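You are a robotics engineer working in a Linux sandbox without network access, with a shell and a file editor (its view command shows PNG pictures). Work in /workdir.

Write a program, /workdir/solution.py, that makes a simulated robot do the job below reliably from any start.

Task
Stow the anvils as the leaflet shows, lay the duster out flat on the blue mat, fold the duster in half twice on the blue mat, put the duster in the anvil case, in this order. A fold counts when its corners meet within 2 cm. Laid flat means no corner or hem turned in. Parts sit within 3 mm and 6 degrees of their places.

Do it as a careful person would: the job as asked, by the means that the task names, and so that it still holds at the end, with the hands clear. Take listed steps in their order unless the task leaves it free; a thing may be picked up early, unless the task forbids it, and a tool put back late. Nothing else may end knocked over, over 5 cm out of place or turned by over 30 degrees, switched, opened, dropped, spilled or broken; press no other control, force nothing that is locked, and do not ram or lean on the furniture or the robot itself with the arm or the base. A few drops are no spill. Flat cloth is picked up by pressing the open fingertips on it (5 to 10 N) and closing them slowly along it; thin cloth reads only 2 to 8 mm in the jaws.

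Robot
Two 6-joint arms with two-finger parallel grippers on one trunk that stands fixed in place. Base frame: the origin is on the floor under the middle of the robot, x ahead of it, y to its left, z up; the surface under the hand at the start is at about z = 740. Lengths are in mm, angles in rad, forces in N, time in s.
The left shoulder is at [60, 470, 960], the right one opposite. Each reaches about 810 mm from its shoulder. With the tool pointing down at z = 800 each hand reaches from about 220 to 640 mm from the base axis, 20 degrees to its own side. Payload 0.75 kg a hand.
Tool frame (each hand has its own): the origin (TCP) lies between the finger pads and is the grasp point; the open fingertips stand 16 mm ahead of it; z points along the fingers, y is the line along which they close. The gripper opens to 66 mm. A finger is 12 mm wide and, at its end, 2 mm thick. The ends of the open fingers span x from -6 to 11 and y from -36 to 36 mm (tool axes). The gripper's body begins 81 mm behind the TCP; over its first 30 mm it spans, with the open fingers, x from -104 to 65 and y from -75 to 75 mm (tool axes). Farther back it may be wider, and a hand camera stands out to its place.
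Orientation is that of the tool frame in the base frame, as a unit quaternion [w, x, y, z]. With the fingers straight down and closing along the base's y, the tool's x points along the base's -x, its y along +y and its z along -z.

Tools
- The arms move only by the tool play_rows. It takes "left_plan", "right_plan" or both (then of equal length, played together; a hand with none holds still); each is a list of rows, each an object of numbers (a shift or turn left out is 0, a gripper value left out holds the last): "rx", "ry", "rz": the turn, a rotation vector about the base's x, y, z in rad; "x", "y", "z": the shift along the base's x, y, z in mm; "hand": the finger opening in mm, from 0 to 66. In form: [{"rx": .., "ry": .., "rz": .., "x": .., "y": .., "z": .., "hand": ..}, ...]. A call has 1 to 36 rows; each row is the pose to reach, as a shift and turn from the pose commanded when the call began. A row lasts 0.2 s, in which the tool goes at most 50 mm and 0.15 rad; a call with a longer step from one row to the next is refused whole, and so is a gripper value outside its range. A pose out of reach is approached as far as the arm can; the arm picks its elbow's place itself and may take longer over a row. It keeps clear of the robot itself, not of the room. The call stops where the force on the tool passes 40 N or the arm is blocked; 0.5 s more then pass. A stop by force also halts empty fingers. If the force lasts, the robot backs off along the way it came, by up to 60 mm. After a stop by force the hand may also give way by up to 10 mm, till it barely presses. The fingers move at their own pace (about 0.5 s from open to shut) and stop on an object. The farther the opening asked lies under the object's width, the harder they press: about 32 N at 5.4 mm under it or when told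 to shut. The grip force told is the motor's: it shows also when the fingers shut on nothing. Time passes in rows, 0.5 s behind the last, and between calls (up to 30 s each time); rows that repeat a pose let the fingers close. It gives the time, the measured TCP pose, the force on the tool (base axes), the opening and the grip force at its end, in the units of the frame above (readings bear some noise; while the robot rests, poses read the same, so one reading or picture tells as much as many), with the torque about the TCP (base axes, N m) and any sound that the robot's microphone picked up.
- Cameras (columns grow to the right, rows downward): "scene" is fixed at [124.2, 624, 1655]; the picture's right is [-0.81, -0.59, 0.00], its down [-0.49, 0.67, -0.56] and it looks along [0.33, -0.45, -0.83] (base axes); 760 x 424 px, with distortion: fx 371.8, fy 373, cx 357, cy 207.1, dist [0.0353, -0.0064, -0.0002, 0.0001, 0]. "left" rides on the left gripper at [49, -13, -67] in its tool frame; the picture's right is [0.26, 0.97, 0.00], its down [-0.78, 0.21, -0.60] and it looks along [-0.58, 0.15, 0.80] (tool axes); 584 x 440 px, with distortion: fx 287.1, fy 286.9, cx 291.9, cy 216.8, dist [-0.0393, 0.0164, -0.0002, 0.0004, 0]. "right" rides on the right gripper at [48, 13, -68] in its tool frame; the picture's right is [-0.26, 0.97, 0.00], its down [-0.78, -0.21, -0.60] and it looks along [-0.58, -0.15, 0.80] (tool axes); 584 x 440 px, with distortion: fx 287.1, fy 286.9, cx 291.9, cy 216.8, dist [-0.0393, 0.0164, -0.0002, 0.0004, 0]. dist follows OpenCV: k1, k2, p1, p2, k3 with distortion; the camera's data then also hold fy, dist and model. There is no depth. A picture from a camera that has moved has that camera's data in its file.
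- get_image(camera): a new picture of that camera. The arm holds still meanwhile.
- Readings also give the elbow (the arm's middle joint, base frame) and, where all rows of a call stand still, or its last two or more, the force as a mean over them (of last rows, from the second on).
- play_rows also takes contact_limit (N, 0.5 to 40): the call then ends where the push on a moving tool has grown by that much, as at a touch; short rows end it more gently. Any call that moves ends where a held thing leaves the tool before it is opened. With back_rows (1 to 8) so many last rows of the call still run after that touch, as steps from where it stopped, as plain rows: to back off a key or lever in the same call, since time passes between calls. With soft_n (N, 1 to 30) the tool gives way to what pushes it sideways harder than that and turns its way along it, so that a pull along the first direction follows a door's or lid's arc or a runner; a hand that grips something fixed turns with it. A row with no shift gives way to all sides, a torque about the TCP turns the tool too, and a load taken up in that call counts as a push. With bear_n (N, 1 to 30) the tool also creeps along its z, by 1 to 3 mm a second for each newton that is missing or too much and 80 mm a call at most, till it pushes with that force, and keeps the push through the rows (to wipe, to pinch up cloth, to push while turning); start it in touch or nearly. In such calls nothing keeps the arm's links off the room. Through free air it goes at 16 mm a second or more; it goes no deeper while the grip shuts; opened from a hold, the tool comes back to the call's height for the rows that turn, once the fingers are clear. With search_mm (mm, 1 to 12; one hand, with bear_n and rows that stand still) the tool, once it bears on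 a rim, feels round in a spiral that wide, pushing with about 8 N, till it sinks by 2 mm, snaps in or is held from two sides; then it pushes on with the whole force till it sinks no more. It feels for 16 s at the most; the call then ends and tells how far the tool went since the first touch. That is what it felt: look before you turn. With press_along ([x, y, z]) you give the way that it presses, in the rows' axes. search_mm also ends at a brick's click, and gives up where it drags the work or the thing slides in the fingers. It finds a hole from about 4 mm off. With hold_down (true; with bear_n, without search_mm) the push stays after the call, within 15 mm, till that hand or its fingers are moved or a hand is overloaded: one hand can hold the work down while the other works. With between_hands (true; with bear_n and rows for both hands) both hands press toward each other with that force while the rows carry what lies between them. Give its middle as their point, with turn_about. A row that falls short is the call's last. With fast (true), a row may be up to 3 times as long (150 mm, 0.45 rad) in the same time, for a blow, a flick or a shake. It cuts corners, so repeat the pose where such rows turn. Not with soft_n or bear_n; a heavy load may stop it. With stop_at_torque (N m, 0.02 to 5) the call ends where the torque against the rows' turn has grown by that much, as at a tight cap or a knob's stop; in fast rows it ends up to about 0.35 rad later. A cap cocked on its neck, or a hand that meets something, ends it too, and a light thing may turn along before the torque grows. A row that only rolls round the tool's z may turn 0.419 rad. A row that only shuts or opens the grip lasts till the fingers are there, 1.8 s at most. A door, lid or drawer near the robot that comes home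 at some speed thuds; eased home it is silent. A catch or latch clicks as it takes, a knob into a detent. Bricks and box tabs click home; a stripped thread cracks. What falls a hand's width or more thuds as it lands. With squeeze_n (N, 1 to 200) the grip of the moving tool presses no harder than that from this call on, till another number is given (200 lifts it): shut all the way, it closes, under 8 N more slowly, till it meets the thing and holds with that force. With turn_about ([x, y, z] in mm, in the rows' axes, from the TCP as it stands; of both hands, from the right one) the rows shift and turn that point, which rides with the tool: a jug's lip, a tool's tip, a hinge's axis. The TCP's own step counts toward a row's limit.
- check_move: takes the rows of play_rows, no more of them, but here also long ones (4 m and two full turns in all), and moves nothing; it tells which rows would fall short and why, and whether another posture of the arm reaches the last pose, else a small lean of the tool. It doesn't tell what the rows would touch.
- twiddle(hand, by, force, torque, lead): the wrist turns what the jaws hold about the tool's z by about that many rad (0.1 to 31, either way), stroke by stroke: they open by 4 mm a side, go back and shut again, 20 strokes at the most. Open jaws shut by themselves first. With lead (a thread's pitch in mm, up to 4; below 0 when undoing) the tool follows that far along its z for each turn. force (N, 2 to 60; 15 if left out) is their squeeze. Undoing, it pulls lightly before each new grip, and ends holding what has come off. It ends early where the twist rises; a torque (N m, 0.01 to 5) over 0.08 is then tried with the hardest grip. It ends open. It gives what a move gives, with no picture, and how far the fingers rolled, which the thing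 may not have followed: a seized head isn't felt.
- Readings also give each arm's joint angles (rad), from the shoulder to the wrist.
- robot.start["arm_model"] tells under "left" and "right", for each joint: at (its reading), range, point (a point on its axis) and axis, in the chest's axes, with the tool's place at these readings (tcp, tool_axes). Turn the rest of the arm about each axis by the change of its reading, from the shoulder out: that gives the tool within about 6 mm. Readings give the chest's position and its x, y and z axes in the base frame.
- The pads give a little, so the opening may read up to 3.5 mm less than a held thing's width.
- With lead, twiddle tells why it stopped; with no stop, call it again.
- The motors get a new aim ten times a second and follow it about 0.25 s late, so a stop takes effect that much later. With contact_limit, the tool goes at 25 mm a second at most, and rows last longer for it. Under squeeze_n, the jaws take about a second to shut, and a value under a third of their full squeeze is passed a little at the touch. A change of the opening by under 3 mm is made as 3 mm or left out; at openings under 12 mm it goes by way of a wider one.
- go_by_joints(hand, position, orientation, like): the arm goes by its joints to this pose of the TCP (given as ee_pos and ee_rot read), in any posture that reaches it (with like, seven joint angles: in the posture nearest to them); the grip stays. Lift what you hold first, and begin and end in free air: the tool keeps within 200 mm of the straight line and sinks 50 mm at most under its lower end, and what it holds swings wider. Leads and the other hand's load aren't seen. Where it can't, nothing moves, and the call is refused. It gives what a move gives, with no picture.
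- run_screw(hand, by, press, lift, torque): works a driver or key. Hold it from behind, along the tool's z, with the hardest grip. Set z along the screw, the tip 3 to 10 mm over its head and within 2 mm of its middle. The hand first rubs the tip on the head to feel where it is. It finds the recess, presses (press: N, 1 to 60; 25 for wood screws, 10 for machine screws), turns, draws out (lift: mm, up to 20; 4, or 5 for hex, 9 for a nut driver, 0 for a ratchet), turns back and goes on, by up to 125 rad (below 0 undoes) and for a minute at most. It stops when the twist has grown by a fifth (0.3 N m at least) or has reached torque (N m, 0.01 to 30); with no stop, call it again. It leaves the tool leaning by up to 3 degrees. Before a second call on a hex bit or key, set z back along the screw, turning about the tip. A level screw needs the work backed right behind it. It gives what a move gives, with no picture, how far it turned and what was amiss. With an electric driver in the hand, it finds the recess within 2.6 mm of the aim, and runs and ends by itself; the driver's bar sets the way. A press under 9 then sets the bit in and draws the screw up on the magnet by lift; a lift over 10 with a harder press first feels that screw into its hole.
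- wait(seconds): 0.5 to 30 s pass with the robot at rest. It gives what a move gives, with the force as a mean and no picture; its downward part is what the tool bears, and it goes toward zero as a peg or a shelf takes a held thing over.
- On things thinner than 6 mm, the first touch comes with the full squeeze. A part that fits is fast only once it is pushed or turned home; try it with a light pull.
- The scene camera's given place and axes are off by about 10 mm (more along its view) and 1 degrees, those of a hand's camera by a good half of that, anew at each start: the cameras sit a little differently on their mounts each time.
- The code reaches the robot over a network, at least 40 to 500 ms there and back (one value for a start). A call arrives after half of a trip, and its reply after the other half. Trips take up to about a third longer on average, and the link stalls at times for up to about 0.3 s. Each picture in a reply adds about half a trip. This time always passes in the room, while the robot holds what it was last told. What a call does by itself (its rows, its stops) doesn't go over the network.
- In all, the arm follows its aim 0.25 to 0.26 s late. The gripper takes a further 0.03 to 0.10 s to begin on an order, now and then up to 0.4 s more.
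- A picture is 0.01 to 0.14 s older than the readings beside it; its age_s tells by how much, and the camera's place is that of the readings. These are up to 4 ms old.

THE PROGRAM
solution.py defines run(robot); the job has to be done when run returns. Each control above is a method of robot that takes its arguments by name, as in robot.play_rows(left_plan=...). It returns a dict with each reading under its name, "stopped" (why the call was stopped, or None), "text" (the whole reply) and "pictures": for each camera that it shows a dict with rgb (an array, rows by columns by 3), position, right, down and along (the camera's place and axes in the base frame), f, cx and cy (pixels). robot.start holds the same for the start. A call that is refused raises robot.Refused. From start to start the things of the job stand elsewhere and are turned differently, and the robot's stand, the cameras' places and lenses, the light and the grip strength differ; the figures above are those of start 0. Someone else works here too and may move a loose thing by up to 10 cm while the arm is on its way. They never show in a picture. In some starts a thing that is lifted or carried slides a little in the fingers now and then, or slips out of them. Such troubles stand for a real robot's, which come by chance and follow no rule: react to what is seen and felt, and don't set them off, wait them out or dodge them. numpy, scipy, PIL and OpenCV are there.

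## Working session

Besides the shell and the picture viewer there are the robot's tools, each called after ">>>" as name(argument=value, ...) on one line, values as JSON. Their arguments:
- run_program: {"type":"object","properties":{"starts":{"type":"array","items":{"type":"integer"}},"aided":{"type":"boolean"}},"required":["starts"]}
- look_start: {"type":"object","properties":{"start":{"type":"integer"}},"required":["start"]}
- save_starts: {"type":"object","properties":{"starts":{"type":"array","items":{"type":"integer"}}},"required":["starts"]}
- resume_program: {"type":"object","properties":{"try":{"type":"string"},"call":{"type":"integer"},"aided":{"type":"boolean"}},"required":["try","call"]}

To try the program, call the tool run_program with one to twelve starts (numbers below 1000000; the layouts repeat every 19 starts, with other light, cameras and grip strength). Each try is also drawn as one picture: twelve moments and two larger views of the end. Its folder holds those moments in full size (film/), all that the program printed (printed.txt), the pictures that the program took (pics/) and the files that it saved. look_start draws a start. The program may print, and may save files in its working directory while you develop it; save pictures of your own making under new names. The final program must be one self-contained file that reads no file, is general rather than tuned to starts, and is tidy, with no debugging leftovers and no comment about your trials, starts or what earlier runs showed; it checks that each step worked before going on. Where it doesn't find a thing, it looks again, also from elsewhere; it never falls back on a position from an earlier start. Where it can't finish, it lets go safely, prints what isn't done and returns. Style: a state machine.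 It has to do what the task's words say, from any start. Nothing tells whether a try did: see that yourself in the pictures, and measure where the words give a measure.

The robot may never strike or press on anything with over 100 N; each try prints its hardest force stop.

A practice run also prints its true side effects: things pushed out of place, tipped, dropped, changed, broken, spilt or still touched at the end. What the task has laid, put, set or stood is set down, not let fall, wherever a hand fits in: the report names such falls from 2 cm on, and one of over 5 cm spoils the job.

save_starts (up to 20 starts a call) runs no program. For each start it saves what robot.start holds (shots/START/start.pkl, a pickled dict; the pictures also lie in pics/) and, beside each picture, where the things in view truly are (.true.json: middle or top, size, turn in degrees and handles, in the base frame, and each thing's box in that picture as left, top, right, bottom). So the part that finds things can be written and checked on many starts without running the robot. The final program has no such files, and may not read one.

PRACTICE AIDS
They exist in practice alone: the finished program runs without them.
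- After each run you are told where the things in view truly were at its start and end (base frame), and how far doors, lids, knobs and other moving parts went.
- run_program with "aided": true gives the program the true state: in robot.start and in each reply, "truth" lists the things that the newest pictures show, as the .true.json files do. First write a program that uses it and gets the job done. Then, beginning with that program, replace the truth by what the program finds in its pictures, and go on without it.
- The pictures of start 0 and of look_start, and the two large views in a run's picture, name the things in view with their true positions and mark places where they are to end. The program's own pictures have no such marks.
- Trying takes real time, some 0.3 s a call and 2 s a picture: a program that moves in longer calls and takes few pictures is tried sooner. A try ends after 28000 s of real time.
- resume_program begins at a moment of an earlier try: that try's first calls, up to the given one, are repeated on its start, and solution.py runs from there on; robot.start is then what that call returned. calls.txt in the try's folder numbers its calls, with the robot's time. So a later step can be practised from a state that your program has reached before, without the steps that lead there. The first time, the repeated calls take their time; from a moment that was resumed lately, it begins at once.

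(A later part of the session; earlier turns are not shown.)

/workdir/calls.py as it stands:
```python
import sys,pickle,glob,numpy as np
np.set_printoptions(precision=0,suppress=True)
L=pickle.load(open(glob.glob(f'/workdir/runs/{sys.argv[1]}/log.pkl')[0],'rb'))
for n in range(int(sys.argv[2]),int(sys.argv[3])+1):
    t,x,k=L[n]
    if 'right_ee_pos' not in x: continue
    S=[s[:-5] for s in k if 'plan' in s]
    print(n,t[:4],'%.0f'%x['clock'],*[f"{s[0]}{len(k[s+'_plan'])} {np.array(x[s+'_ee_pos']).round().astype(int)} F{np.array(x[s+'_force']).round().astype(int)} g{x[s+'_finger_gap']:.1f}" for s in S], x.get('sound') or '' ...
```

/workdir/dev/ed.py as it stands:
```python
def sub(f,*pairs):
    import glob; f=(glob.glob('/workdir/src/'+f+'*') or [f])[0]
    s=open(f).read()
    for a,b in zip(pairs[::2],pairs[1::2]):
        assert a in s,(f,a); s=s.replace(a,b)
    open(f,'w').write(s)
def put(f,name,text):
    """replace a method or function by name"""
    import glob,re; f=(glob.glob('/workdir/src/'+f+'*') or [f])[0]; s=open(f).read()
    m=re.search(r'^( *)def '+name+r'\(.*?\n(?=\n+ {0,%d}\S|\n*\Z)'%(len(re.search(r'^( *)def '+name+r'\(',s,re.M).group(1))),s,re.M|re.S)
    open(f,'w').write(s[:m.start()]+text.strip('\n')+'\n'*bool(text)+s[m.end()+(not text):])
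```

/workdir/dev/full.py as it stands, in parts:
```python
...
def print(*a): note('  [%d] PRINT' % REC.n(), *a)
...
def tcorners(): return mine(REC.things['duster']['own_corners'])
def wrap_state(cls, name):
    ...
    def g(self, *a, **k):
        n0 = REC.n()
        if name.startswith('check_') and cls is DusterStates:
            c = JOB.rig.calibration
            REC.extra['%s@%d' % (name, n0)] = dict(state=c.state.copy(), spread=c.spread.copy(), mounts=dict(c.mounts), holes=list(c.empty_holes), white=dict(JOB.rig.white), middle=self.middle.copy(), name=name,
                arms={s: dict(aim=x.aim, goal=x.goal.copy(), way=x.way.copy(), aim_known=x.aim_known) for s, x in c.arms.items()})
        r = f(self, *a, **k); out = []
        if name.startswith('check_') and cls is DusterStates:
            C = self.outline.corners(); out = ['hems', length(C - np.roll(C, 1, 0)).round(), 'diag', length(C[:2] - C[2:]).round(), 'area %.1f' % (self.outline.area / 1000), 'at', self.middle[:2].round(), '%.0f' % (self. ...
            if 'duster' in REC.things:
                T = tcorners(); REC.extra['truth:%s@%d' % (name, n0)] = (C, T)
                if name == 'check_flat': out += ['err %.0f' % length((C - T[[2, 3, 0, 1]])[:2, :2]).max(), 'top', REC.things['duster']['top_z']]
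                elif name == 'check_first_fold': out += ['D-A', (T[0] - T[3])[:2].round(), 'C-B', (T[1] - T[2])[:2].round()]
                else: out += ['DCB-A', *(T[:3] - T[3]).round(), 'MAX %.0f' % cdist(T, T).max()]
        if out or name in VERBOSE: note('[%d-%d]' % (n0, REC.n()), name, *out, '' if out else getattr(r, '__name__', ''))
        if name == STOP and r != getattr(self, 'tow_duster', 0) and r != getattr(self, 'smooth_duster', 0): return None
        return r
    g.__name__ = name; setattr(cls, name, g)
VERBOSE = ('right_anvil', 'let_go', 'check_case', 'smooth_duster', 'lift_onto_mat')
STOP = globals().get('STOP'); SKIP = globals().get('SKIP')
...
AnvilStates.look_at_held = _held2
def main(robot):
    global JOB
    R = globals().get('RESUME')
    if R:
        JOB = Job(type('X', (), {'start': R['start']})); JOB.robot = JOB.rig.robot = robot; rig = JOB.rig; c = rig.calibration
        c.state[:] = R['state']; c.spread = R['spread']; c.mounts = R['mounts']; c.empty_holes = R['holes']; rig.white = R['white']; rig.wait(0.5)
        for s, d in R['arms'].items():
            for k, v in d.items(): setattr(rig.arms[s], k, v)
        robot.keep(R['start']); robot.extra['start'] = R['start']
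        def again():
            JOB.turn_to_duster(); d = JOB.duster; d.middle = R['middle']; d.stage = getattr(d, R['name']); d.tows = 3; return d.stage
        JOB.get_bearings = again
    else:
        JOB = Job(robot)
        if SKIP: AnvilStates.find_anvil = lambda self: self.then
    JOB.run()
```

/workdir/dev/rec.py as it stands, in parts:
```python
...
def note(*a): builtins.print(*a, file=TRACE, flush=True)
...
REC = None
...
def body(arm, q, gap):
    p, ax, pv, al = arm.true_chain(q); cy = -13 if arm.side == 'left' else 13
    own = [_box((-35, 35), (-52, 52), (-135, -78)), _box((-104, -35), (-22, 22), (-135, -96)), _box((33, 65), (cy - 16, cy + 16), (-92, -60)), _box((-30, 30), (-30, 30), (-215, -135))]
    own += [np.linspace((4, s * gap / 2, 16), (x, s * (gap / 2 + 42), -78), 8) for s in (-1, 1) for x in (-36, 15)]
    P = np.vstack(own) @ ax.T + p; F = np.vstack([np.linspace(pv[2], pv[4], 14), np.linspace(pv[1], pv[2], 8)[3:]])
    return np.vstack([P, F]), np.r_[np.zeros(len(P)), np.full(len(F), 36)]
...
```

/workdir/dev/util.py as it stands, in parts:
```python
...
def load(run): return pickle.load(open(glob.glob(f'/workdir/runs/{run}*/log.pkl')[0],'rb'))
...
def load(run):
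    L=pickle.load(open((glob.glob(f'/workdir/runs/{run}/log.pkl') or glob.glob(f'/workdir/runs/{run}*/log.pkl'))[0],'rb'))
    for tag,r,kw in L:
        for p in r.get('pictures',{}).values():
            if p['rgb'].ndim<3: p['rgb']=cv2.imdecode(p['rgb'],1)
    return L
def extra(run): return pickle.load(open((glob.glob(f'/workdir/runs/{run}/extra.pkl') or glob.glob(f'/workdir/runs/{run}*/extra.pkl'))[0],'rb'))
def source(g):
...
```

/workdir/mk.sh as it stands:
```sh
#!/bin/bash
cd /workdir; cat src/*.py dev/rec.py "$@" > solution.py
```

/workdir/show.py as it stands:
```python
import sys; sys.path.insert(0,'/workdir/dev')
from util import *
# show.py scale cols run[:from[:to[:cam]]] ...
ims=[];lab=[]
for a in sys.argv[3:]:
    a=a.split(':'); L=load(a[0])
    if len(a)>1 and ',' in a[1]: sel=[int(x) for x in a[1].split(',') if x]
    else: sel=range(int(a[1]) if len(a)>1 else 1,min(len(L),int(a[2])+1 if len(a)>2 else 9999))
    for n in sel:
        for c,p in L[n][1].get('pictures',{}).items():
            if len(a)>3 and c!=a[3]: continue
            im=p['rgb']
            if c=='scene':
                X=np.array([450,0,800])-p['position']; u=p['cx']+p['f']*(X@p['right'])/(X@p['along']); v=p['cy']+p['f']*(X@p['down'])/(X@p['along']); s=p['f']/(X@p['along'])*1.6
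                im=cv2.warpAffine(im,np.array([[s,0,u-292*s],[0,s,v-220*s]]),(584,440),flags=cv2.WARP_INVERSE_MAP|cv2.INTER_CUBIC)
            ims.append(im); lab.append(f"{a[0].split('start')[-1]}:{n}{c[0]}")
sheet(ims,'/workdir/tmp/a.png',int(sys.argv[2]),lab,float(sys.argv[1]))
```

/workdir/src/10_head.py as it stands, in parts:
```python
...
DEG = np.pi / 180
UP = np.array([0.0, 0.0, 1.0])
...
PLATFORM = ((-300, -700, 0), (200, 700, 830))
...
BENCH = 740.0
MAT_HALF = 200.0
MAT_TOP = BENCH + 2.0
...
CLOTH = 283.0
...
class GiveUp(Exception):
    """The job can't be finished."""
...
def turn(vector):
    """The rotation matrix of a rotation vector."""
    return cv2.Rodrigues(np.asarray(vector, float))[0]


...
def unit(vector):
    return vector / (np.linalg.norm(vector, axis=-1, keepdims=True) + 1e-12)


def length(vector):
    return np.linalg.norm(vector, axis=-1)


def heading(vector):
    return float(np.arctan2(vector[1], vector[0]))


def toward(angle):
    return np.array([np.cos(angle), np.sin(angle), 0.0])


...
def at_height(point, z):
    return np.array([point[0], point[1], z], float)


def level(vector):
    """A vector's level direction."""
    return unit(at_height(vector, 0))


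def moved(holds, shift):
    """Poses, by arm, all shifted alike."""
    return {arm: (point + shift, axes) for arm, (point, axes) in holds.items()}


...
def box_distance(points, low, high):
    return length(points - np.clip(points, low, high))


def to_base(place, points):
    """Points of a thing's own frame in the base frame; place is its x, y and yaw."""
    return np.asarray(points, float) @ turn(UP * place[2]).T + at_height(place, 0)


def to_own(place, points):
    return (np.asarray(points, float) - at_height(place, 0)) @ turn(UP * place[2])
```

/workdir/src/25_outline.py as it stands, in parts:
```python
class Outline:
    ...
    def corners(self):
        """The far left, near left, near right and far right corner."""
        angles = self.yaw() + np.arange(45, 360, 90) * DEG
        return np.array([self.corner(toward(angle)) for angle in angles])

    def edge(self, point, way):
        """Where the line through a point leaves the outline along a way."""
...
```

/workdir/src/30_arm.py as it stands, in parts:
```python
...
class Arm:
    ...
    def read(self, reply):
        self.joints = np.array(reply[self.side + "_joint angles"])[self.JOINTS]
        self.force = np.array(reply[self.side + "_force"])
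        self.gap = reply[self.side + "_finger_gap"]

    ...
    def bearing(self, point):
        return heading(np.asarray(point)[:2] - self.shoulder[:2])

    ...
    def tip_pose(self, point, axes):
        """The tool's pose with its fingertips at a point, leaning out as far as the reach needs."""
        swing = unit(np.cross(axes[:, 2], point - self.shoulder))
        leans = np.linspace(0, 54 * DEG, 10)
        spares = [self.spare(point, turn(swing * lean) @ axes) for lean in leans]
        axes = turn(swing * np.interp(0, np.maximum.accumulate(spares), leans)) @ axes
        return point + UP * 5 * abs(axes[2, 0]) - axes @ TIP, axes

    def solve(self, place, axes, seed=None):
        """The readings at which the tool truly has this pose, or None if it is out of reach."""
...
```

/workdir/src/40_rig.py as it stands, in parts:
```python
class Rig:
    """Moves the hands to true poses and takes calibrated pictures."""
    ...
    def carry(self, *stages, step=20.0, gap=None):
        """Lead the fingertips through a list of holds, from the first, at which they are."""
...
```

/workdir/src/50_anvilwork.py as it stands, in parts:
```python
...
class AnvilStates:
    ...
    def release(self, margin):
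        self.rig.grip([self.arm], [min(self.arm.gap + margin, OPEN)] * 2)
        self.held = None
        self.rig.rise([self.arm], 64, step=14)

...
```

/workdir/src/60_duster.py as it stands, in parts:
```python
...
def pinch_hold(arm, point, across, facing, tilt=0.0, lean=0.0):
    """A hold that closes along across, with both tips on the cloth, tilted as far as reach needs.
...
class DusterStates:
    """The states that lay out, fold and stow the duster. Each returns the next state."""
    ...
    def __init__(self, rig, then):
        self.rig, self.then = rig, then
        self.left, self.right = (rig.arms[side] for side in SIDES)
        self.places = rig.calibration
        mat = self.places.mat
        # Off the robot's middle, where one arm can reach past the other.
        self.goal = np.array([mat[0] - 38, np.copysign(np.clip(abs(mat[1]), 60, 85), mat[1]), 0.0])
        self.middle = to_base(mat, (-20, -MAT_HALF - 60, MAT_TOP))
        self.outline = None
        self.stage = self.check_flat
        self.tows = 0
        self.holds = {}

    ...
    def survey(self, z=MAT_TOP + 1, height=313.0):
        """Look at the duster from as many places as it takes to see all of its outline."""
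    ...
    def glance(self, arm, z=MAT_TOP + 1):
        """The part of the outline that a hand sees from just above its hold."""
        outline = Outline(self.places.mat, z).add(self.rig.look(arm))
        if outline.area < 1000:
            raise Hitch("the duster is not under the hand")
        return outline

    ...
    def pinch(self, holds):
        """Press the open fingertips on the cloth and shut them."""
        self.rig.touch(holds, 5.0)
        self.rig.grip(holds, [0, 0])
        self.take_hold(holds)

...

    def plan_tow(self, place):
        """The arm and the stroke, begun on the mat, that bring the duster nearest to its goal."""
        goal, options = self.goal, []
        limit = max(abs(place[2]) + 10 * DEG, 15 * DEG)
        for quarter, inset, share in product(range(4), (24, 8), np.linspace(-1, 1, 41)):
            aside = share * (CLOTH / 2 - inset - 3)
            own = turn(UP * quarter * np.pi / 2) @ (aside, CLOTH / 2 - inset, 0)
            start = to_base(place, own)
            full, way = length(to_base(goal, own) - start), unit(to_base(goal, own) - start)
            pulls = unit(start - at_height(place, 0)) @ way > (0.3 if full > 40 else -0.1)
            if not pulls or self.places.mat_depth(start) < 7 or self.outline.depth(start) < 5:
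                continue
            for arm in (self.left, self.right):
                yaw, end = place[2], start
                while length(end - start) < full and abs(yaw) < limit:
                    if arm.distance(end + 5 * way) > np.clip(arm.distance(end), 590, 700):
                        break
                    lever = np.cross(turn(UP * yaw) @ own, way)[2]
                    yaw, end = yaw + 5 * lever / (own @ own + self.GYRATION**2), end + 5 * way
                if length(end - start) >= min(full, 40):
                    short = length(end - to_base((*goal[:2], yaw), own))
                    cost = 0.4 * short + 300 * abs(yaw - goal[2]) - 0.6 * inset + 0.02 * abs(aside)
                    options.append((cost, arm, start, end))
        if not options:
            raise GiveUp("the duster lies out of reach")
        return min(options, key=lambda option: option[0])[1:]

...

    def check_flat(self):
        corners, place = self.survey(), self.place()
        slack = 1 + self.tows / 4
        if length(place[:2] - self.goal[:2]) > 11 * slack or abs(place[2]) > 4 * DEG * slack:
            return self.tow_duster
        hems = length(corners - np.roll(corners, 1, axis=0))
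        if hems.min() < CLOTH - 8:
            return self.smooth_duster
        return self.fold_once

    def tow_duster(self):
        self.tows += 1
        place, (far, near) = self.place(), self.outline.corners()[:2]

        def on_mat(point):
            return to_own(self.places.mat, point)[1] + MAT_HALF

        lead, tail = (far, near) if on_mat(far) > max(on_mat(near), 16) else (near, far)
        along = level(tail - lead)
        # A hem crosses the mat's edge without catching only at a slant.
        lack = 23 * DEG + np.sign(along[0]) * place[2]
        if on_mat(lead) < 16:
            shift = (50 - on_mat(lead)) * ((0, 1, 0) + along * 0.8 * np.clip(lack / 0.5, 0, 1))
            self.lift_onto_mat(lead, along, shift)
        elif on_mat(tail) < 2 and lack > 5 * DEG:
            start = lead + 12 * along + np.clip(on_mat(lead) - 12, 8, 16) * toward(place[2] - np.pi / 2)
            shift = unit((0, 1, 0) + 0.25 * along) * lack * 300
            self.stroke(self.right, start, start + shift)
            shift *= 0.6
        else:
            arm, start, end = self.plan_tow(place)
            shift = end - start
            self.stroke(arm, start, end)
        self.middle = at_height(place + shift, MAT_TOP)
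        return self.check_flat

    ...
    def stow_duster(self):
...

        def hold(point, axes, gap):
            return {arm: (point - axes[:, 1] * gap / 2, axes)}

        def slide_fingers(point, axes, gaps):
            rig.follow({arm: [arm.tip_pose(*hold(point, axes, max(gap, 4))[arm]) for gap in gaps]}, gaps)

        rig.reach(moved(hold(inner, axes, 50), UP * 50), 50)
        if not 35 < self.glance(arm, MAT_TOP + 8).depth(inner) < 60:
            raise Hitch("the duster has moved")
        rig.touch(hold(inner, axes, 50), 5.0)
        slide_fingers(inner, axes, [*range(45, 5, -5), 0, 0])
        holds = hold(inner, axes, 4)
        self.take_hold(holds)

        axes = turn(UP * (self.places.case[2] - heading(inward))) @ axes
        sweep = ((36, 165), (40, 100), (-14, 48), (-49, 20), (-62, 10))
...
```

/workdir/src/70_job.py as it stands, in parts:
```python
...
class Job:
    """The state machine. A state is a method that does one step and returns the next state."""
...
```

```bash
cd /workdir; cat > dev/off.py <<'E'
import sys; sys.path.insert(0,'/workdir/dev')
from util import *
source(globals())
def rig_of(run,key=None):
    import pickle
    L=pickle.load(open(glob.glob(f'/workdir/runs/{run}/log.pkl')[0],'rb')); X=extra(run)
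    rig=Rig(type('X',(),{'start':X.get('start') or L[0][1]})); k=key or max(k for k in X if isinstance(k,int)); rig.calibration.state[:]=X[k]['state']; rig.calibration.mounts=X[k]['mounts']; return rig
def gap_of(rig,Q,gap=50):
    (l,r1),(r,r2)=(a.body(q,gap) for a,q in Q.items()); D=cdist(l,r)-r1[:,None]-r2; i,j=np.unravel_index(D.argmin(),D.shape)
    return D.min(),min((box_distance(l,*PLATFORM)-r1).min(),(box_distance(r,*PLATFORM)-r2).min()),r1[i],r2[j]
E
cat > tmp/t.py <<'E'
exec(open('/workdir/dev/off.py').read())
rig=rig_of('036_start0'); far,near=rig.arms['left'],rig.arms['right']
for mid in ((446,52,-1),(446,72,0),(436,65,0),(427,72,-5),(440,60,8),(440,60,15),(440,40,15)):
  across=toward((90+mid[2])*DEG); along=np.cross(across,UP); m=at_height(mid,MAT_TOP); out=[]
  for t in (8,14,20,26,32):
    h={far:pinch_hold(far,m+124*along,across,0.0),near:pinch_hold(near,m-122*along,across,0.0,t*DEG)}
    g=[gap_of(rig,{a:a.solve(*a.tip_pose(*x)) for a,x in moved(h,UP*z).items()}) for z in (0,60)]
    out.append('%d: %.0f %.0f p%.0f'%(t,g[0][0],g[1][0],g[0][1]))
  print(mid,'far tilt %.0f'%(np.arccos(-h[far][1][2,2])/DEG),' | '.join(out))
E
python tmp/t.py; python calls.py 036_start0 121 124; python show.py 0.8 2 036_start3:126:140
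```

```text
(446, 52, -1) far tilt 31 8: 11 7 p49 | 14: 14 10 p38 | 20: 24 19 p29 | 26: 34 30 p21 | 32: 47 43 p15
(446, 72, 0) far tilt 23 8: 35 29 p42 | 14: 37 30 p39 | 20: 44 39 p30 | 26: 54 48 p22 | 32: 66 61 p15
(436, 65, 0) far tilt 22 8: 35 31 p40 | 14: 40 34 p29 | 20: 48 43 p20 | 26: 59 53 p12 | 32: 71 65 p5
(427, 72, -5) far tilt 18 8: 76 68 p0 | 14: 76 68 p0 | 20: 76 68 p0 | 26: 76 68 p0 | 32: 76 68 p0
(440, 60, 8) far tilt 23 8: 37 32 p42 | 14: 44 40 p31 | 20: 54 49 p22 | 26: 67 63 p14 | 32: 80 75 p7
(440, 60, 15) far tilt 20 8: 50 46 p43 | 14: 59 55 p33 | 20: 70 66 p24 | 26: 84 80 p16 | 32: 97 92 p10
(440, 40, 15) far tilt 33 8: 9 7 p43 | 14: 19 17 p33 | 20: 31 29 p24 | 26: 45 43 p16 | 32: 57 54 p10
122 play 210 l13 [ 324  298 1043] F[ 7 -5  4] g35.9 
123 play 214 r16 [323  44 816] F[ -4 -13   1] g35.9 
124 play 217 l15 [557  40 831] F[-12  12   3] g35.9 
```

```bash
cd /workdir; cat > src/55_tow.py <<'E'
# ---------------------------------------------------------------- the duster


def square_depth(points, half):
    """How far complex points lie inside a square about the origin."""
    return half - np.maximum(abs(points.real), abs(points.imag))


class Towing:
    """Plans strokes of a pressed fingertip that tow the open duster to a place on the mat.

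    Points are complex numbers in the mat's frame; a pose is the cloth's middle and its turn.
    """

    # A towed cloth swings round like a trailer; this is its radius of gyration under friction.
    GYRATION = 108.0
    STEP, MOST_STEPS, MOST_STROKES, BEAM = 10.0, 20, 5, 40
    NORMALS = np.repeat(1j ** np.arange(4), 5)
    HEMS = NORMALS * (1 + 1j * np.tile(np.linspace(-1, 1, 5), 4)) * CLOTH / 2
    CORNERS = HEMS[::5]

    def __init__(self, places, goal):
        self.mat = places.mat
        self.arms = list(places.arms.values())
        self.shoulders = self.number([arm.shoulder for arm in self.arms])
        self.goal = self.number(goal) + self.CORNERS * np.exp(-1j * self.mat[2])
        moves = np.array([
            (1j**side * (1 + 1j * share) * (CLOTH / 2 - inset), np.exp(1j * angle * DEG))
            for side, share, inset, angle in product(
                range(4), np.arange(-8, 8) / 8, (9, 20), range(0, 360, 6)
            )
            if inset > 10 or share == -1
        ])  # fmt: skip
        ahead = ((self.CORNERS - moves[:, :1]) / moves[:, 1:]).real.max(axis=1)
        self.spots, self.ways = moves[ahead < 60].T[..., None]

    def number(self, points):
        return to_own(self.mat, points) @ [1, 1j, 0]

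    def point(self, number):
        return to_base(self.mat, (number.real, number.imag, MAT_TOP))

    def miss(self, middle, spin):
        """How far the farthest corner is from its goal."""
        return abs(middle + spin * self.CORNERS - self.goal).max(axis=-1, keepdims=True)

    def risk(self, before, after, tip, way):
        """How likely a step from one pose to another is to ruck the cloth."""
        old, new = (middle + spin * self.HEMS for middle, spin in (before, after))
        normals = after[1] * self.NORMALS
        # What lies ahead of the fingertip is pushed, and may roll under.
        pushed = np.maximum(((new - tip) / way).real.max(axis=1) - 26, 0) / 20
        # A leading hem climbs the mat's edge only at a slant, and catches on the mat's corners.
        climbs = (square_depth(old, MAT_HALF) < 0) & (square_depth(new, MAT_HALF) >= 0)
        leads = ((new - old) / normals).real > 0
        slant = abs(np.where(abs(new.real) > abs(new.imag), normals.imag, normals.real))
        caught = climbs * leads * np.maximum(0.45 - slant, 0) / 0.05
        posts = self.CORNERS * 2 * MAT_HALF / CLOTH
        covered = [square_depth((posts - middle) / spin, CLOTH / 2) for middle, spin in (before, after)]
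        swept = np.maximum(np.diff(np.clip(covered, -16, 4), axis=0)[0], 0)
        astray = np.maximum(np.maximum(new.imag, -new.real - 20) - MAT_HALF, 0).max(axis=1) / 3
        return (pushed**2 + (caught**2).sum(axis=1) + 2 * swept.sum(axis=1) + astray**2)[:, None]

    def strokes(self, middle, spin, cost, move):
        """Tow from poses by moves; yields after each step who goes on, their poses and costs."""
        spot, way = self.spots[move], spin * self.ways[move]
        tip = middle + spin * spot
        able = (abs(tip - self.shoulders) < 700) & (square_depth(tip, MAT_HALF) > 7)
        cost = cost + 3 + 2 * (square_depth(spot, CLOTH / 2) < 10)
        index = np.arange(len(move))
        for _ in range(self.MOST_STEPS):
            # A hand that leans out to reach far can only be drawn back.
            reach = np.maximum(abs(tip - self.shoulders), 590)
            tip = tip + self.STEP * way
            able = able & (abs(tip - self.shoulders) < reach) & (cost < 200)
            index, able, middle, spin, cost, spot, way, tip = (
                each[able.any(axis=1)] for each in (index, able, middle, spin, cost, spot, way, tip)
            )
            lever = (np.conj(spin * spot) * way).imag
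            before = middle, spin
            spin = spin * np.exp(1j * self.STEP * lever / (abs(spot) ** 2 + self.GYRATION**2))
            middle = tip - spin * spot
            cost = cost + 0.1 + self.risk(before, (middle, spin), tip, way)
            arm = np.where(able, abs(tip - self.shoulders), np.inf).argmin(axis=1)
            yield index, middle, spin, cost, np.c_[arm, tip]

    def first_stroke(self, place, outline):
        """The arm, start and end of the first of the strokes that lead to the goal most safely."""
        middle = np.full((1, 1), self.number(place))
        spin = np.full((1, 1), np.exp(1j * (place[2] - self.mat[2])))
        starts = (middle + spin * self.spots)[:, 0]
        move = np.flatnonzero([outline.depth(self.point(start)) > 5 for start in starts])
        pose, cost, first, options = 0 * move, np.zeros((1, 1)), None, []
        for _ in range(self.MOST_STROKES):
            steps = self.strokes(middle[pose], spin[pose], cost[pose], move)
            index, middle, spin, cost, ends = map(np.concatenate, zip(*steps))
            if not len(index):
                break
            first = np.c_[ends, starts[move[index]]] if first is None else first[pose[index]]
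            miss = np.maximum(self.miss(middle, spin) - 5, 0)
            options.append(((cost + miss).min(), first[(cost + miss).argmin()]))
            order = np.argsort((cost + 0.06 * miss + 12 * abs(np.angle(spin)))[:, 0])
            cells = np.round(np.c_[middle / 25, np.angle(spin) / 0.1])[order]
            best = order[np.sort(np.unique(cells.view(float), axis=0, return_index=True)[1])[: self.BEAM]]
            pose, move = np.reshape(np.meshgrid(best, np.arange(len(self.spots))), (2, -1))
        if not options:
            raise GiveUp("the duster lies out of reach")
        arm, end, start = min(options, key=lambda option: option[0])[1]
        self.cost = min(o[0] for o in options)
        return self.arms[int(arm.real)], self.point(start), self.point(end)


E
cat > tmp/t.py <<'E'
exec(open('/workdir/dev/off.py').read())
import time
rig=rig_of('036_start0'); c=rig.calibration
class O:
    def depth(s,p): return 9
for s in map(int,sys.argv[1:]):
    T={}
    for f in glob.glob(f'shots/{s}/**/*.true.json',recursive=True):
        d=json.load(open(f)); d=d if isinstance(d,list) else d.get('things',d)
        for o in d: T[o['name']]=o
    c.mat[:]=*T['blue mat']['top'][:2],0; C=np.array(T['duster']['own_corners']); al=level(C[2]-C[3]); place=np.r_[((C[2]+C[3])/2+np.cross(al,UP)*CLOTH/2)[:2],heading(al)]
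    tw=Towing(c,np.array([c.mat[0]-48,np.copysign(np.clip(abs(c.mat[1]),67,85),c.mat[1]),0])); out=[]; t=time.time()
    for i in range(8):
        if tw.miss(tw.number(place),np.exp(1j*place[2]))<12: break
        try: arm,a,b=tw.first_stroke(place,O())
        except GiveUp: break
        own=at_height(to_own(place,a),0); w=unit(b-a); yaw=place[2]; ah=0
        for k in range(int(length(b-a))):
            yaw+=np.cross(turn(UP*yaw)@own,w)[2]/(own@own+108**2); ah=max(ah,((tw.CORNERS-own@[1,1j,0])*np.exp(1j*yaw)/(w@[1,1j,0])).real.max())
        place=np.r_[(b-turn(UP*yaw)@own)[:2],yaw]; out.append('%s(%.0f,%.0f)%.0f@%.0f a%.0f c%.0f>%.0f'%(arm.side[0],*own[:2],length(b-a),heading(w)/DEG,ah,tw.cost,yaw/DEG))
    print(s,len(tw.spots),'%.0fs'%(time.time()-t),*out,sep=' | ')
E
python tmp/t.py 0 2 3 5 7 8 10 13 18
```

```text
0 | 716 | 6s | r(-121,122)70@127 a28 c15>-15 | l(15,122)200@75 a29 c9>-11 | l(-122,122)100@157 a26 c4>-0
2 | 716 | 8s | r(-132,132)50@77 a37 c77>-16 | r(-122,122)150@152 a27 c12>-0 | l(-0,122)160@90 a20 c8>-0 | l(-121,76)10@168 a34 c3>0
3 | 716 | 6s | r(-15,121)80@114 a25 c15>22 | l(-121,121)90@112 a24 c9>8 | l(-15,122)170@92 a36 c6>1
5 | 716 | 6s | r(-0,121)180@91 a20 c12>1 | r(121,61)10@7 a30 c8>0 | l(0,122)130@90 a20 c5>0
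7 | 716 | 5s | r(122,121)10@45 a28 c14>9 | r(-0,121)190@93 a35 c11>5 | l(-30,121)80@95 a28 c6>1
8 | 716 | 6s | r(122,121)70@107 a23 c26>28 | r(-30,121)110@112 a38 c16>20 | r(-91,121)110@104 a44 c12>5 | l(-0,122)160@89 a35 c9>2
10 | 716 | 6s | r(-122,122)110@122 a28 c12>-0 | l(-0,121)130@90 a20 c7>-0 | l(-121,121)10@144 a28 c3>0
13 | 716 | 0s
18 | 716 | 9s | r(-121,122)30@101 a28 c21>-26 | r(15,121)80@70 a36 c17>-22 | r(-122,122)70@158 a23 c12>-11 | l(-0,122)120@85 a35 c9>-9 | l(-122,121)50@171 a22 c4>-1
```

```bash
cd /workdir; python - <<'E'
import sys; sys.path.insert(0,'dev')
from ed import *
sub('55',"(square_depth(tip, MAT_HALF) > 7)","(square_depth(tip, MAT_HALF) > 5.5)",
"swept = np.maximum(np.diff(np.clip(covered, -16, 4), axis=0)[0], 0)","swept = np.maximum(np.diff(np.clip(covered, -18, 4), axis=0)[0], 0) + (abs(covered[1]) < 12)",
'''            raise GiveUp("the duster lies out of reach")''','''            return None''')
sub('60','''# ---------------------------------------------------------------- the duster


''','','''    # A towed cloth swings round like a trailer; this is its radius of gyration under friction.
    GYRATION = 108.0

''','',"mat[0] - 38, np.copysign(np.clip(abs(mat[1]), 60, 85), mat[1]), 0.0])","mat[0] - 47, np.copysign(np.clip(abs(mat[1]), 68, 85), mat[1]), 0.0])\n        self.towing = Towing(self.places, self.goal)",
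"if not 35 < self.glance(arm, MAT_TOP + 8).depth(inner) < 60:","if not 35 < length(self.glance(arm, MAT_TOP + 8).edge(inner, -inward) - inner) < 60:")
put('60','plan_tow','')
put('60','check_flat','''
    def check_flat(self):
        corners, place = self.survey(), self.place()
        if length(place[:2] - self.goal[:2]) > 10 or abs(place[2]) > 4 * DEG:
            return self.tow_duster
        hems = length(corners - np.roll(corners, 1, axis=0))
        if hems.min() < CLOTH - 8:
            return self.smooth_duster
        return self.fold_once
''')
put('60','tow_duster','''
    def tow_duster(self):
        place = self.place()
        stroke = self.towing.first_stroke(place, self.outline)
        if stroke is None:
            return self.lift_corner
        self.stroke(*stroke)
        self.middle = at_height(place + 0.8 * (stroke[2] - stroke[1]), MAT_TOP)
        return self.check_flat
''')
put('60','lift_onto_mat','''
    def lift_corner(self):
        """Take the left hem near its leading corner and carry that over the mat's edge."""
        arm, corners = self.right, self.outline.corners()[:2]
        onto = to_own(self.places.mat, corners)[:, 1] + MAT_HALF
        corner, tail = corners[np.argsort(-onto)]
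        along = level(tail - corner)
        inward = np.cross(along, UP) * np.sign(along[0])
        shift = (50 - onto.max()) * ((0, 1, 0) + along * np.clip(0.64 + 1.6 * along[1], 0, 0.8))

        def hold():
            point = at_height(corner + 14 * inward + 30 * along, BENCH + 1)
            return {arm: pinch_hold(arm, point, inward, arm.bearing(point), lean=2.5 * DEG)}

        self.rig.reach(moved(hold(), UP * 60), 40)
        corner = self.glance(arm).corner(unit(-inward - along))
        holds = hold()
        self.pinch(holds)
        path = (0, 5, 28), shift + UP * 30, shift + (0, 40, 8)
        self.rig.carry(holds, *(moved(holds, np.array(by)) for by in path), step=10)
        self.release(56)
        self.middle = self.middle + shift
        return self.check_flat
''')
sub('dev/full.py',"'lift_onto_mat'","'lift_corner'","; d.tows = 3","","def main(robot):","""def probe(self, tag):
    REC.get_image(camera='scene'); T = tcorners(); P = [a.tip() for a in self.holds]
    if len(P) < 2: return
    n = level(np.cross(P[0] - P[1], UP)); M = T - 2 * np.outer((T - P[0]) @ n, n); one = self.stage.__name__ == 'check_flat'
    gaps = ['%s%.1f' % (a.side[0], a.gap) for a in self.holds]
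    if tag == 'pinched': note('  pinched', *gaps, *((M[i] - T[j])[:2].round() for i, j in (((0, 3), (1, 2)) if one else ((3, 2), (0, 1)))), 'slid', np.array([(a.tip() - h[0]) @ n for a, h in self.holds.items()]).round())
    else: note('  hangs', *gaps, *((T[i] - T[j]).round() for i, j in (((0, 3), (1, 2)) if one else ((3, 2), (0, 1)))))
_hold = DusterStates.check_hold
def _hold2(self):
    _hold(self)
    if globals().get('PROBE'): probe(self, 'pinched' if next(iter(self.holds)).tip()[2] < 770 else 'hangs')
DusterStates.check_hold = _hold2
_stroke = DusterStates.stroke
def _stroke2(self, arm, a, b, **k):
    note('  stroke', arm.side[0], to_own(self.place(), a)[:2].round(), '%.0f@%.0f' % (length(b - a), heading(b - a) / DEG), 'c%.0f' % getattr(self.towing, 'cost', 0)); _stroke(self, arm, a, b, **k)
DusterStates.stroke = _stroke2
Job.MOST_VISITS, Job.MOST_HITCHES = 12, 2
def main(robot):""","out = ['hems', length(C - np.roll(C, 1, 0)).round(), 'diag', length(C[:2] - C[2:]).round(), 'area %.1f' % (self.outline.area / 1000), 'at',","out = [length(C - np.roll(C, 1, 0)).round(), '%.1f' % (self.outline.area / 1000),","out += ['err %.0f' % length((C - T[[2, 3, 0, 1]])[:2, :2]).max(), 'top', REC.things['duster']['top_z']]","out += ['top %.0f' % (REC.things['duster']['top_z'] - 744)]","note('[%d-%d]' % (n0, REC.n()), name,","note('%d' % n0, name.replace('check_', ''),")
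E
echo "SKIP=1; PROBE=1" > tmp/p.py; ./mk.sh tmp/p.py dev/full.py
```

```text
(no output)
```

>>> run_program(starts=[0,1,2,5,7,13,18,10], aided=true)

```text
start 0: the program ran to its end; ended at 301 s after 143 calls; force stops 0; side effects: none; picture: runs/037_start0/film.png
truly, at the start (base frame, mm): flat anvil middle [343.0, 333.0, 760.0], turned -102.0 degrees; vee anvil middle [315.0, 492.0, 763.0], turned 25.0 degrees; ball anvil middle [454.0, 553.0, 765.0], turned -93.0 degrees; spot anvil middle [284.0, 243.0, 767.0], turned -85.0 degrees; duster middle [484.0, -240.0, 741.0], its own corners [[300.0, -336.0, 741.0], [569.0, -420.0, 742.0], [658.0, -151.0, 743.0], [390.0, -67.0, 743.0]], 100% lying open; blue mat top [485.0, 25.0, 742.0], turned -90.0 degrees; anvil case top [488.0, 345.0, 748.0], turned -90.0 degrees; anvil case middle [525.0, 345.0, 760.0], turned -90.0 degrees
truly, at the end (base frame, mm): flat anvil middle [343.0, 333.0, 760.0], turned -102.0 degrees; vee anvil middle [315.0, 492.0, 763.0], turned 25.0 degrees; ball anvil middle [454.0, 553.0, 765.0], turned -93.0 degrees; spot anvil middle [284.0, 243.0, 767.0], turned -85.0 degrees; duster middle [497.0, 351.0, 758.0], its own corners [[516.0, 296.0, 749.0], [570.0, 282.0, 749.0], [572.0, 287.0, 749.0], [518.0, 314.0, 749.0]], 27% lying open; anvil case top [488.0, 345.0, 748.0], turned -90.0 degrees; anvil case middle [525.0, 345.0, 760.0], turned -90.0 degrees

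start 1: the program ran to its end; ended at 45 s after 29 calls; force stops 0; side effects: none; picture: runs/037_start1/film.png
truly, at the start (base frame, mm): flat anvil middle [389.0, 484.0, 760.0], turned -168.0 degrees; vee anvil middle [293.0, 381.0, 763.0], turned -87.0 degrees; ball anvil middle [297.0, 320.0, 765.0], turned -93.0 degrees; spot anvil middle [302.0, 257.0, 767.0], turned 33.0 degrees; duster middle [490.0, -375.0, 734.0], its own corners [[356.0, -469.0, 668.0], [636.0, -471.0, 688.0], [619.0, -232.0, 741.0], [338.0, -255.0, 741.0]], 86% lying open; blue mat top [485.0, -25.0, 742.0], turned -90.0 degrees; anvil case top [488.0, 295.0, 748.0], turned -90.0 degrees; anvil case middle [525.0, 295.0, 760.0], turned -90.0 degrees; brass test panel middle [697.0, 630.0, 810.0], turned -90.0 degrees; red terminal nut middle [620.0, 645.0, 751.0], turned 90.0 degrees
truly, at the end (base frame, mm): flat anvil middle [389.0, 484.0, 760.0], turned -168.0 degrees; vee anvil middle [293.0, 381.0, 763.0], turned -87.0 degrees; ball anvil middle [297.0, 320.0, 765.0], turned -93.0 degrees; spot anvil middle [302.0, 257.0, 767.0], turned 33.0 degrees; duster middle [490.0, -375.0, 734.0], its own corners [[356.0, -469.0, 668.0], [636.0, -471.0, 688.0], [619.0, -232.0, 741.0], [338.0, -255.0, 741.0]], 86% lying open; blue mat top [485.0, -25.0, 742.0], turned -90.0 degrees; anvil case top [488.0, 295.0, 748.0], turned -90.0 degrees; anvil case middle [525.0, 295.0, 760.0], turned -90.0 degrees

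start 2: the program ran to its end; ended at 320 s after 129 calls; force stops 0; side effects: none; picture: runs/037_start2/film.png
truly, at the start (base frame, mm): flat anvil middle [375.0, 476.0, 760.0], turned 47.0 degrees; vee anvil middle [310.0, 388.0, 763.0], turned 111.0 degrees; ball anvil middle [336.0, 327.0, 765.0], turned -102.0 degrees; spot anvil middle [309.0, 252.0, 767.0], turned 49.0 degrees; duster middle [557.0, -354.0, 739.0], its own corners [[395.0, -478.0, 727.0], [673.0, -474.0, 687.0], [713.0, -237.0, 741.0], [434.0, -202.0, 743.0]], 98% lying open; blue mat top [485.0, -25.0, 742.0], turned -90.0 degrees; anvil case top [488.0, 295.0, 748.0], turned -90.0 degrees; anvil case middle [525.0, 295.0, 760.0], turned -90.0 degrees
truly, at the end (base frame, mm): flat anvil middle [375.0, 476.0, 760.0], turned 47.0 degrees; vee anvil middle [310.0, 388.0, 763.0], turned 111.0 degrees; ball anvil middle [336.0, 327.0, 765.0], turned -102.0 degrees; spot anvil middle [309.0, 252.0, 767.0], turned 49.0 degrees; duster middle [498.0, 298.0, 759.0], its own corners [[531.0, 214.0, 749.0], [553.0, 227.0, 758.0], [561.0, 229.0, 759.0], [557.0, 255.0, 749.0]], 25% lying open; blue mat top [485.0, -25.0, 742.0], turned -90.0 degrees; anvil case top [488.0, 295.0, 748.0], turned -90.0 degrees; anvil case middle [525.0, 295.0, 760.0], turned -90.0 degrees

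start 5: the program ran to its end; ended at 365 s after 154 calls; force stops 0; side effects: none; picture: runs/037_start5/film.png
truly, at the start (base frame, mm): flat anvil middle [332.0, 171.0, 760.0], turned -62.0 degrees; vee anvil middle [402.0, 380.0, 763.0], turned 86.0 degrees; ball anvil middle [464.0, 398.0, 765.0], turned 91.0 degrees; spot anvil middle [292.0, 108.0, 767.0], turned -96.0 degrees; duster middle [427.0, -396.0, 741.0], its own corners [[284.0, -545.0, 741.0], [565.0, -539.0, 742.0], [565.0, -256.0, 743.0], [284.0, -261.0, 743.0]], 100% lying open; blue mat top [485.0, -125.0, 742.0], turned -90.0 degrees; anvil case top [488.0, 195.0, 748.0], turned -90.0 degrees; anvil case middle [525.0, 195.0, 760.0], turned -90.0 degrees; leaflet middle [801.0, 82.0, 873.0], turned -88.0 degrees
truly, at the end (base frame, mm): flat anvil middle [332.0, 171.0, 760.0], turned -62.0 degrees; vee anvil middle [402.0, 380.0, 763.0], turned 86.0 degrees; ball anvil middle [464.0, 398.0, 765.0], turned 91.0 degrees; spot anvil middle [292.0, 108.0, 767.0], turned -96.0 degrees; duster middle [488.0, 203.0, 760.0], its own corners [[536.0, 158.0, 749.0], [556.0, 144.0, 752.0], [547.0, 148.0, 750.0], [547.0, 181.0, 749.0]], 23% lying open; blue mat top [485.0, -125.0, 742.0], turned -90.0 degrees; anvil case top [488.0, 195.0, 748.0], turned -90.0 degrees; anvil case middle [525.0, 195.0, 760.0], turned -90.0 degrees

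start 7: the program ran to its end; ended at 279 s after 122 calls; force stops 0; side effects: none; picture: runs/037_start7/film.png
truly, at the start (base frame, mm): flat anvil middle [291.0, 264.0, 760.0], turned -109.0 degrees; vee anvil middle [445.0, 455.0, 763.0], turned -130.0 degrees; ball anvil middle [340.0, 328.0, 765.0], turned 49.0 degrees; spot anvil middle [307.0, 194.0, 767.0], turned -101.0 degrees; duster middle [468.0, -336.0, 740.0], its own corners [[348.0, -487.0, 708.0], [625.0, -459.0, 742.0], [584.0, -179.0, 743.0], [306.0, -224.0, 743.0]], 100% lying open; blue mat top [485.0, -25.0, 742.0], turned -90.0 degrees; anvil case top [488.0, 295.0, 748.0], turned -90.0 degrees; anvil case middle [525.0, 295.0, 760.0], turned -90.0 degrees; red terminal nut middle [620.0, 645.0, 751.0], turned 90.0 degrees; brass test panel middle [697.0, 630.0, 810.0], turned -90.0 degrees; end cap middle [560.0, 680.0, 749.0], turned 90.0 degrees
truly, at the end (base frame, mm): vee anvil middle [445.0, 455.0, 763.0], turned -130.0 degrees; spot anvil middle [307.0, 194.0, 767.0], turned -101.0 degrees; duster middle [437.0, -51.0, 743.0], its own corners [[293.0, -197.0, 743.0], [573.0, -195.0, 744.0], [573.0, 88.0, 743.0], [299.0, 82.0, 743.0]], 99% lying open; blue mat top [485.0, -25.0, 742.0], turned -90.0 degrees; anvil case top [488.0, 295.0, 748.0], turned -90.0 degrees; anvil case middle [525.0, 295.0, 760.0], turned -90.0 degrees

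start 13: the program ran to its end; ended at 305 s after 129 calls; force stops 0; side effects: none; picture: runs/037_start13/film.png
truly, at the start (base frame, mm): flat anvil middle [312.0, 223.0, 760.0], turned -93.0 degrees; vee anvil middle [310.0, 330.0, 763.0], turned 54.0 degrees; ball anvil middle [324.0, 406.0, 765.0], turned -50.0 degrees; spot anvil middle [292.0, 152.0, 767.0], turned -79.0 degrees; duster middle [540.0, -427.0, 734.0], its own corners [[354.0, -520.0, 733.0], [618.0, -519.0, 637.0], [718.0, -351.0, 741.0], [452.0, -257.0, 745.0]], 88% lying open; blue mat top [485.0, -75.0, 742.0], turned -90.0 degrees; anvil case top [488.0, 245.0, 748.0], turned -90.0 degrees; anvil case middle [525.0, 245.0, 760.0], turned -90.0 degrees
truly, at the end (base frame, mm): flat anvil middle [312.0, 223.0, 760.0], turned -93.0 degrees; vee anvil middle [310.0, 330.0, 763.0], turned 54.0 degrees; ball anvil middle [324.0, 406.0, 765.0], turned -50.0 degrees; spot anvil middle [292.0, 152.0, 767.0], turned -79.0 degrees; duster middle [496.0, 249.0, 757.0], its own corners [[561.0, 193.0, 749.0], [563.0, 184.0, 752.0], [571.0, 189.0, 749.0], [564.0, 205.0, 751.0]], 26% lying open; blue mat top [485.0, -75.0, 742.0], turned -90.0 degrees; anvil case top [488.0, 245.0, 748.0], turned -90.0 degrees; anvil case middle [525.0, 245.0, 760.0], turned -90.0 degrees

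start 18: the program ran to its end; ended at 271 s after 125 calls; force stops 0; side effects: none; picture: runs/037_start18/film.png
truly, at the start (base frame, mm): flat anvil middle [304.0, 293.0, 760.0], turned -167.0 degrees; vee anvil middle [318.0, 435.0, 763.0], turned -145.0 degrees; ball anvil middle [399.0, 440.0, 765.0], turned 133.0 degrees; spot anvil middle [320.0, 232.0, 767.0], turned -116.0 degrees; duster middle [464.0, -344.0, 739.0], its own corners [[270.0, -417.0, 741.0], [524.0, -475.0, 670.0], [649.0, -280.0, 741.0], [393.0, -161.0, 743.0]], 100% lying open; blue mat top [485.0, -25.0, 742.0], turned -90.0 degrees; anvil case top [488.0, 295.0, 748.0], turned -90.0 degrees; anvil case middle [525.0, 295.0, 760.0], turned -90.0 degrees
truly, at the end (base frame, mm): flat anvil middle [304.0, 293.0, 760.0], turned -167.0 degrees; vee anvil middle [318.0, 435.0, 763.0], turned -145.0 degrees; ball anvil middle [399.0, 440.0, 765.0], turned 133.0 degrees; duster middle [452.0, -64.0, 743.0], its own corners [[306.0, -209.0, 743.0], [588.0, -208.0, 744.0], [593.0, 71.0, 743.0], [312.0, 74.0, 743.0]], 100% lying open; blue mat top [485.0, -25.0, 742.0], turned -90.0 degrees; anvil case top [488.0, 295.0, 748.0], turned -90.0 degrees; anvil case middle [525.0, 295.0, 760.0], turned -90.0 degrees

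start 10: the program ran to its end; ended at 275 s after 128 calls; force stops 0; side effects: none; picture: runs/037_start10/film.png
truly, at the start (base frame, mm): flat anvil middle [314.0, 291.0, 760.0], turned 90.0 degrees; vee anvil middle [487.0, 513.0, 763.0], turned -97.0 degrees; ball anvil middle [331.0, 349.0, 765.0], turned -163.0 degrees; spot anvil middle [402.0, 444.0, 767.0], turned 95.0 degrees; duster middle [520.0, -275.0, 741.0], its own corners [[395.0, -440.0, 741.0], [674.0, -402.0, 742.0], [641.0, -121.0, 743.0], [362.0, -158.0, 743.0]], 100% lying open; blue mat top [485.0, -25.0, 742.0], turned -90.0 degrees; anvil case top [488.0, 295.0, 748.0], turned -90.0 degrees; anvil case middle [525.0, 295.0, 760.0], turned -90.0 degrees
truly, at the end (base frame, mm): flat anvil middle [314.0, 291.0, 760.0], turned 90.0 degrees; vee anvil middle [487.0, 513.0, 763.0], turned -97.0 degrees; ball anvil middle [331.0, 349.0, 765.0], turned -163.0 degrees; spot anvil middle [402.0, 444.0, 767.0], turned 95.0 degrees; duster middle [450.0, -70.0, 751.0], its own corners [[306.0, -117.0, 743.0], [585.0, -112.0, 744.0], [591.0, -24.0, 743.0], [311.0, -16.0, 743.0]], 37% lying open; blue mat top [485.0, -25.0, 742.0], turned -90.0 degrees; anvil case top [488.0, 295.0, 748.0], turned -90.0 degrees; anvil case middle [525.0, 295.0, 760.0], turned -90.0 degrees
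```

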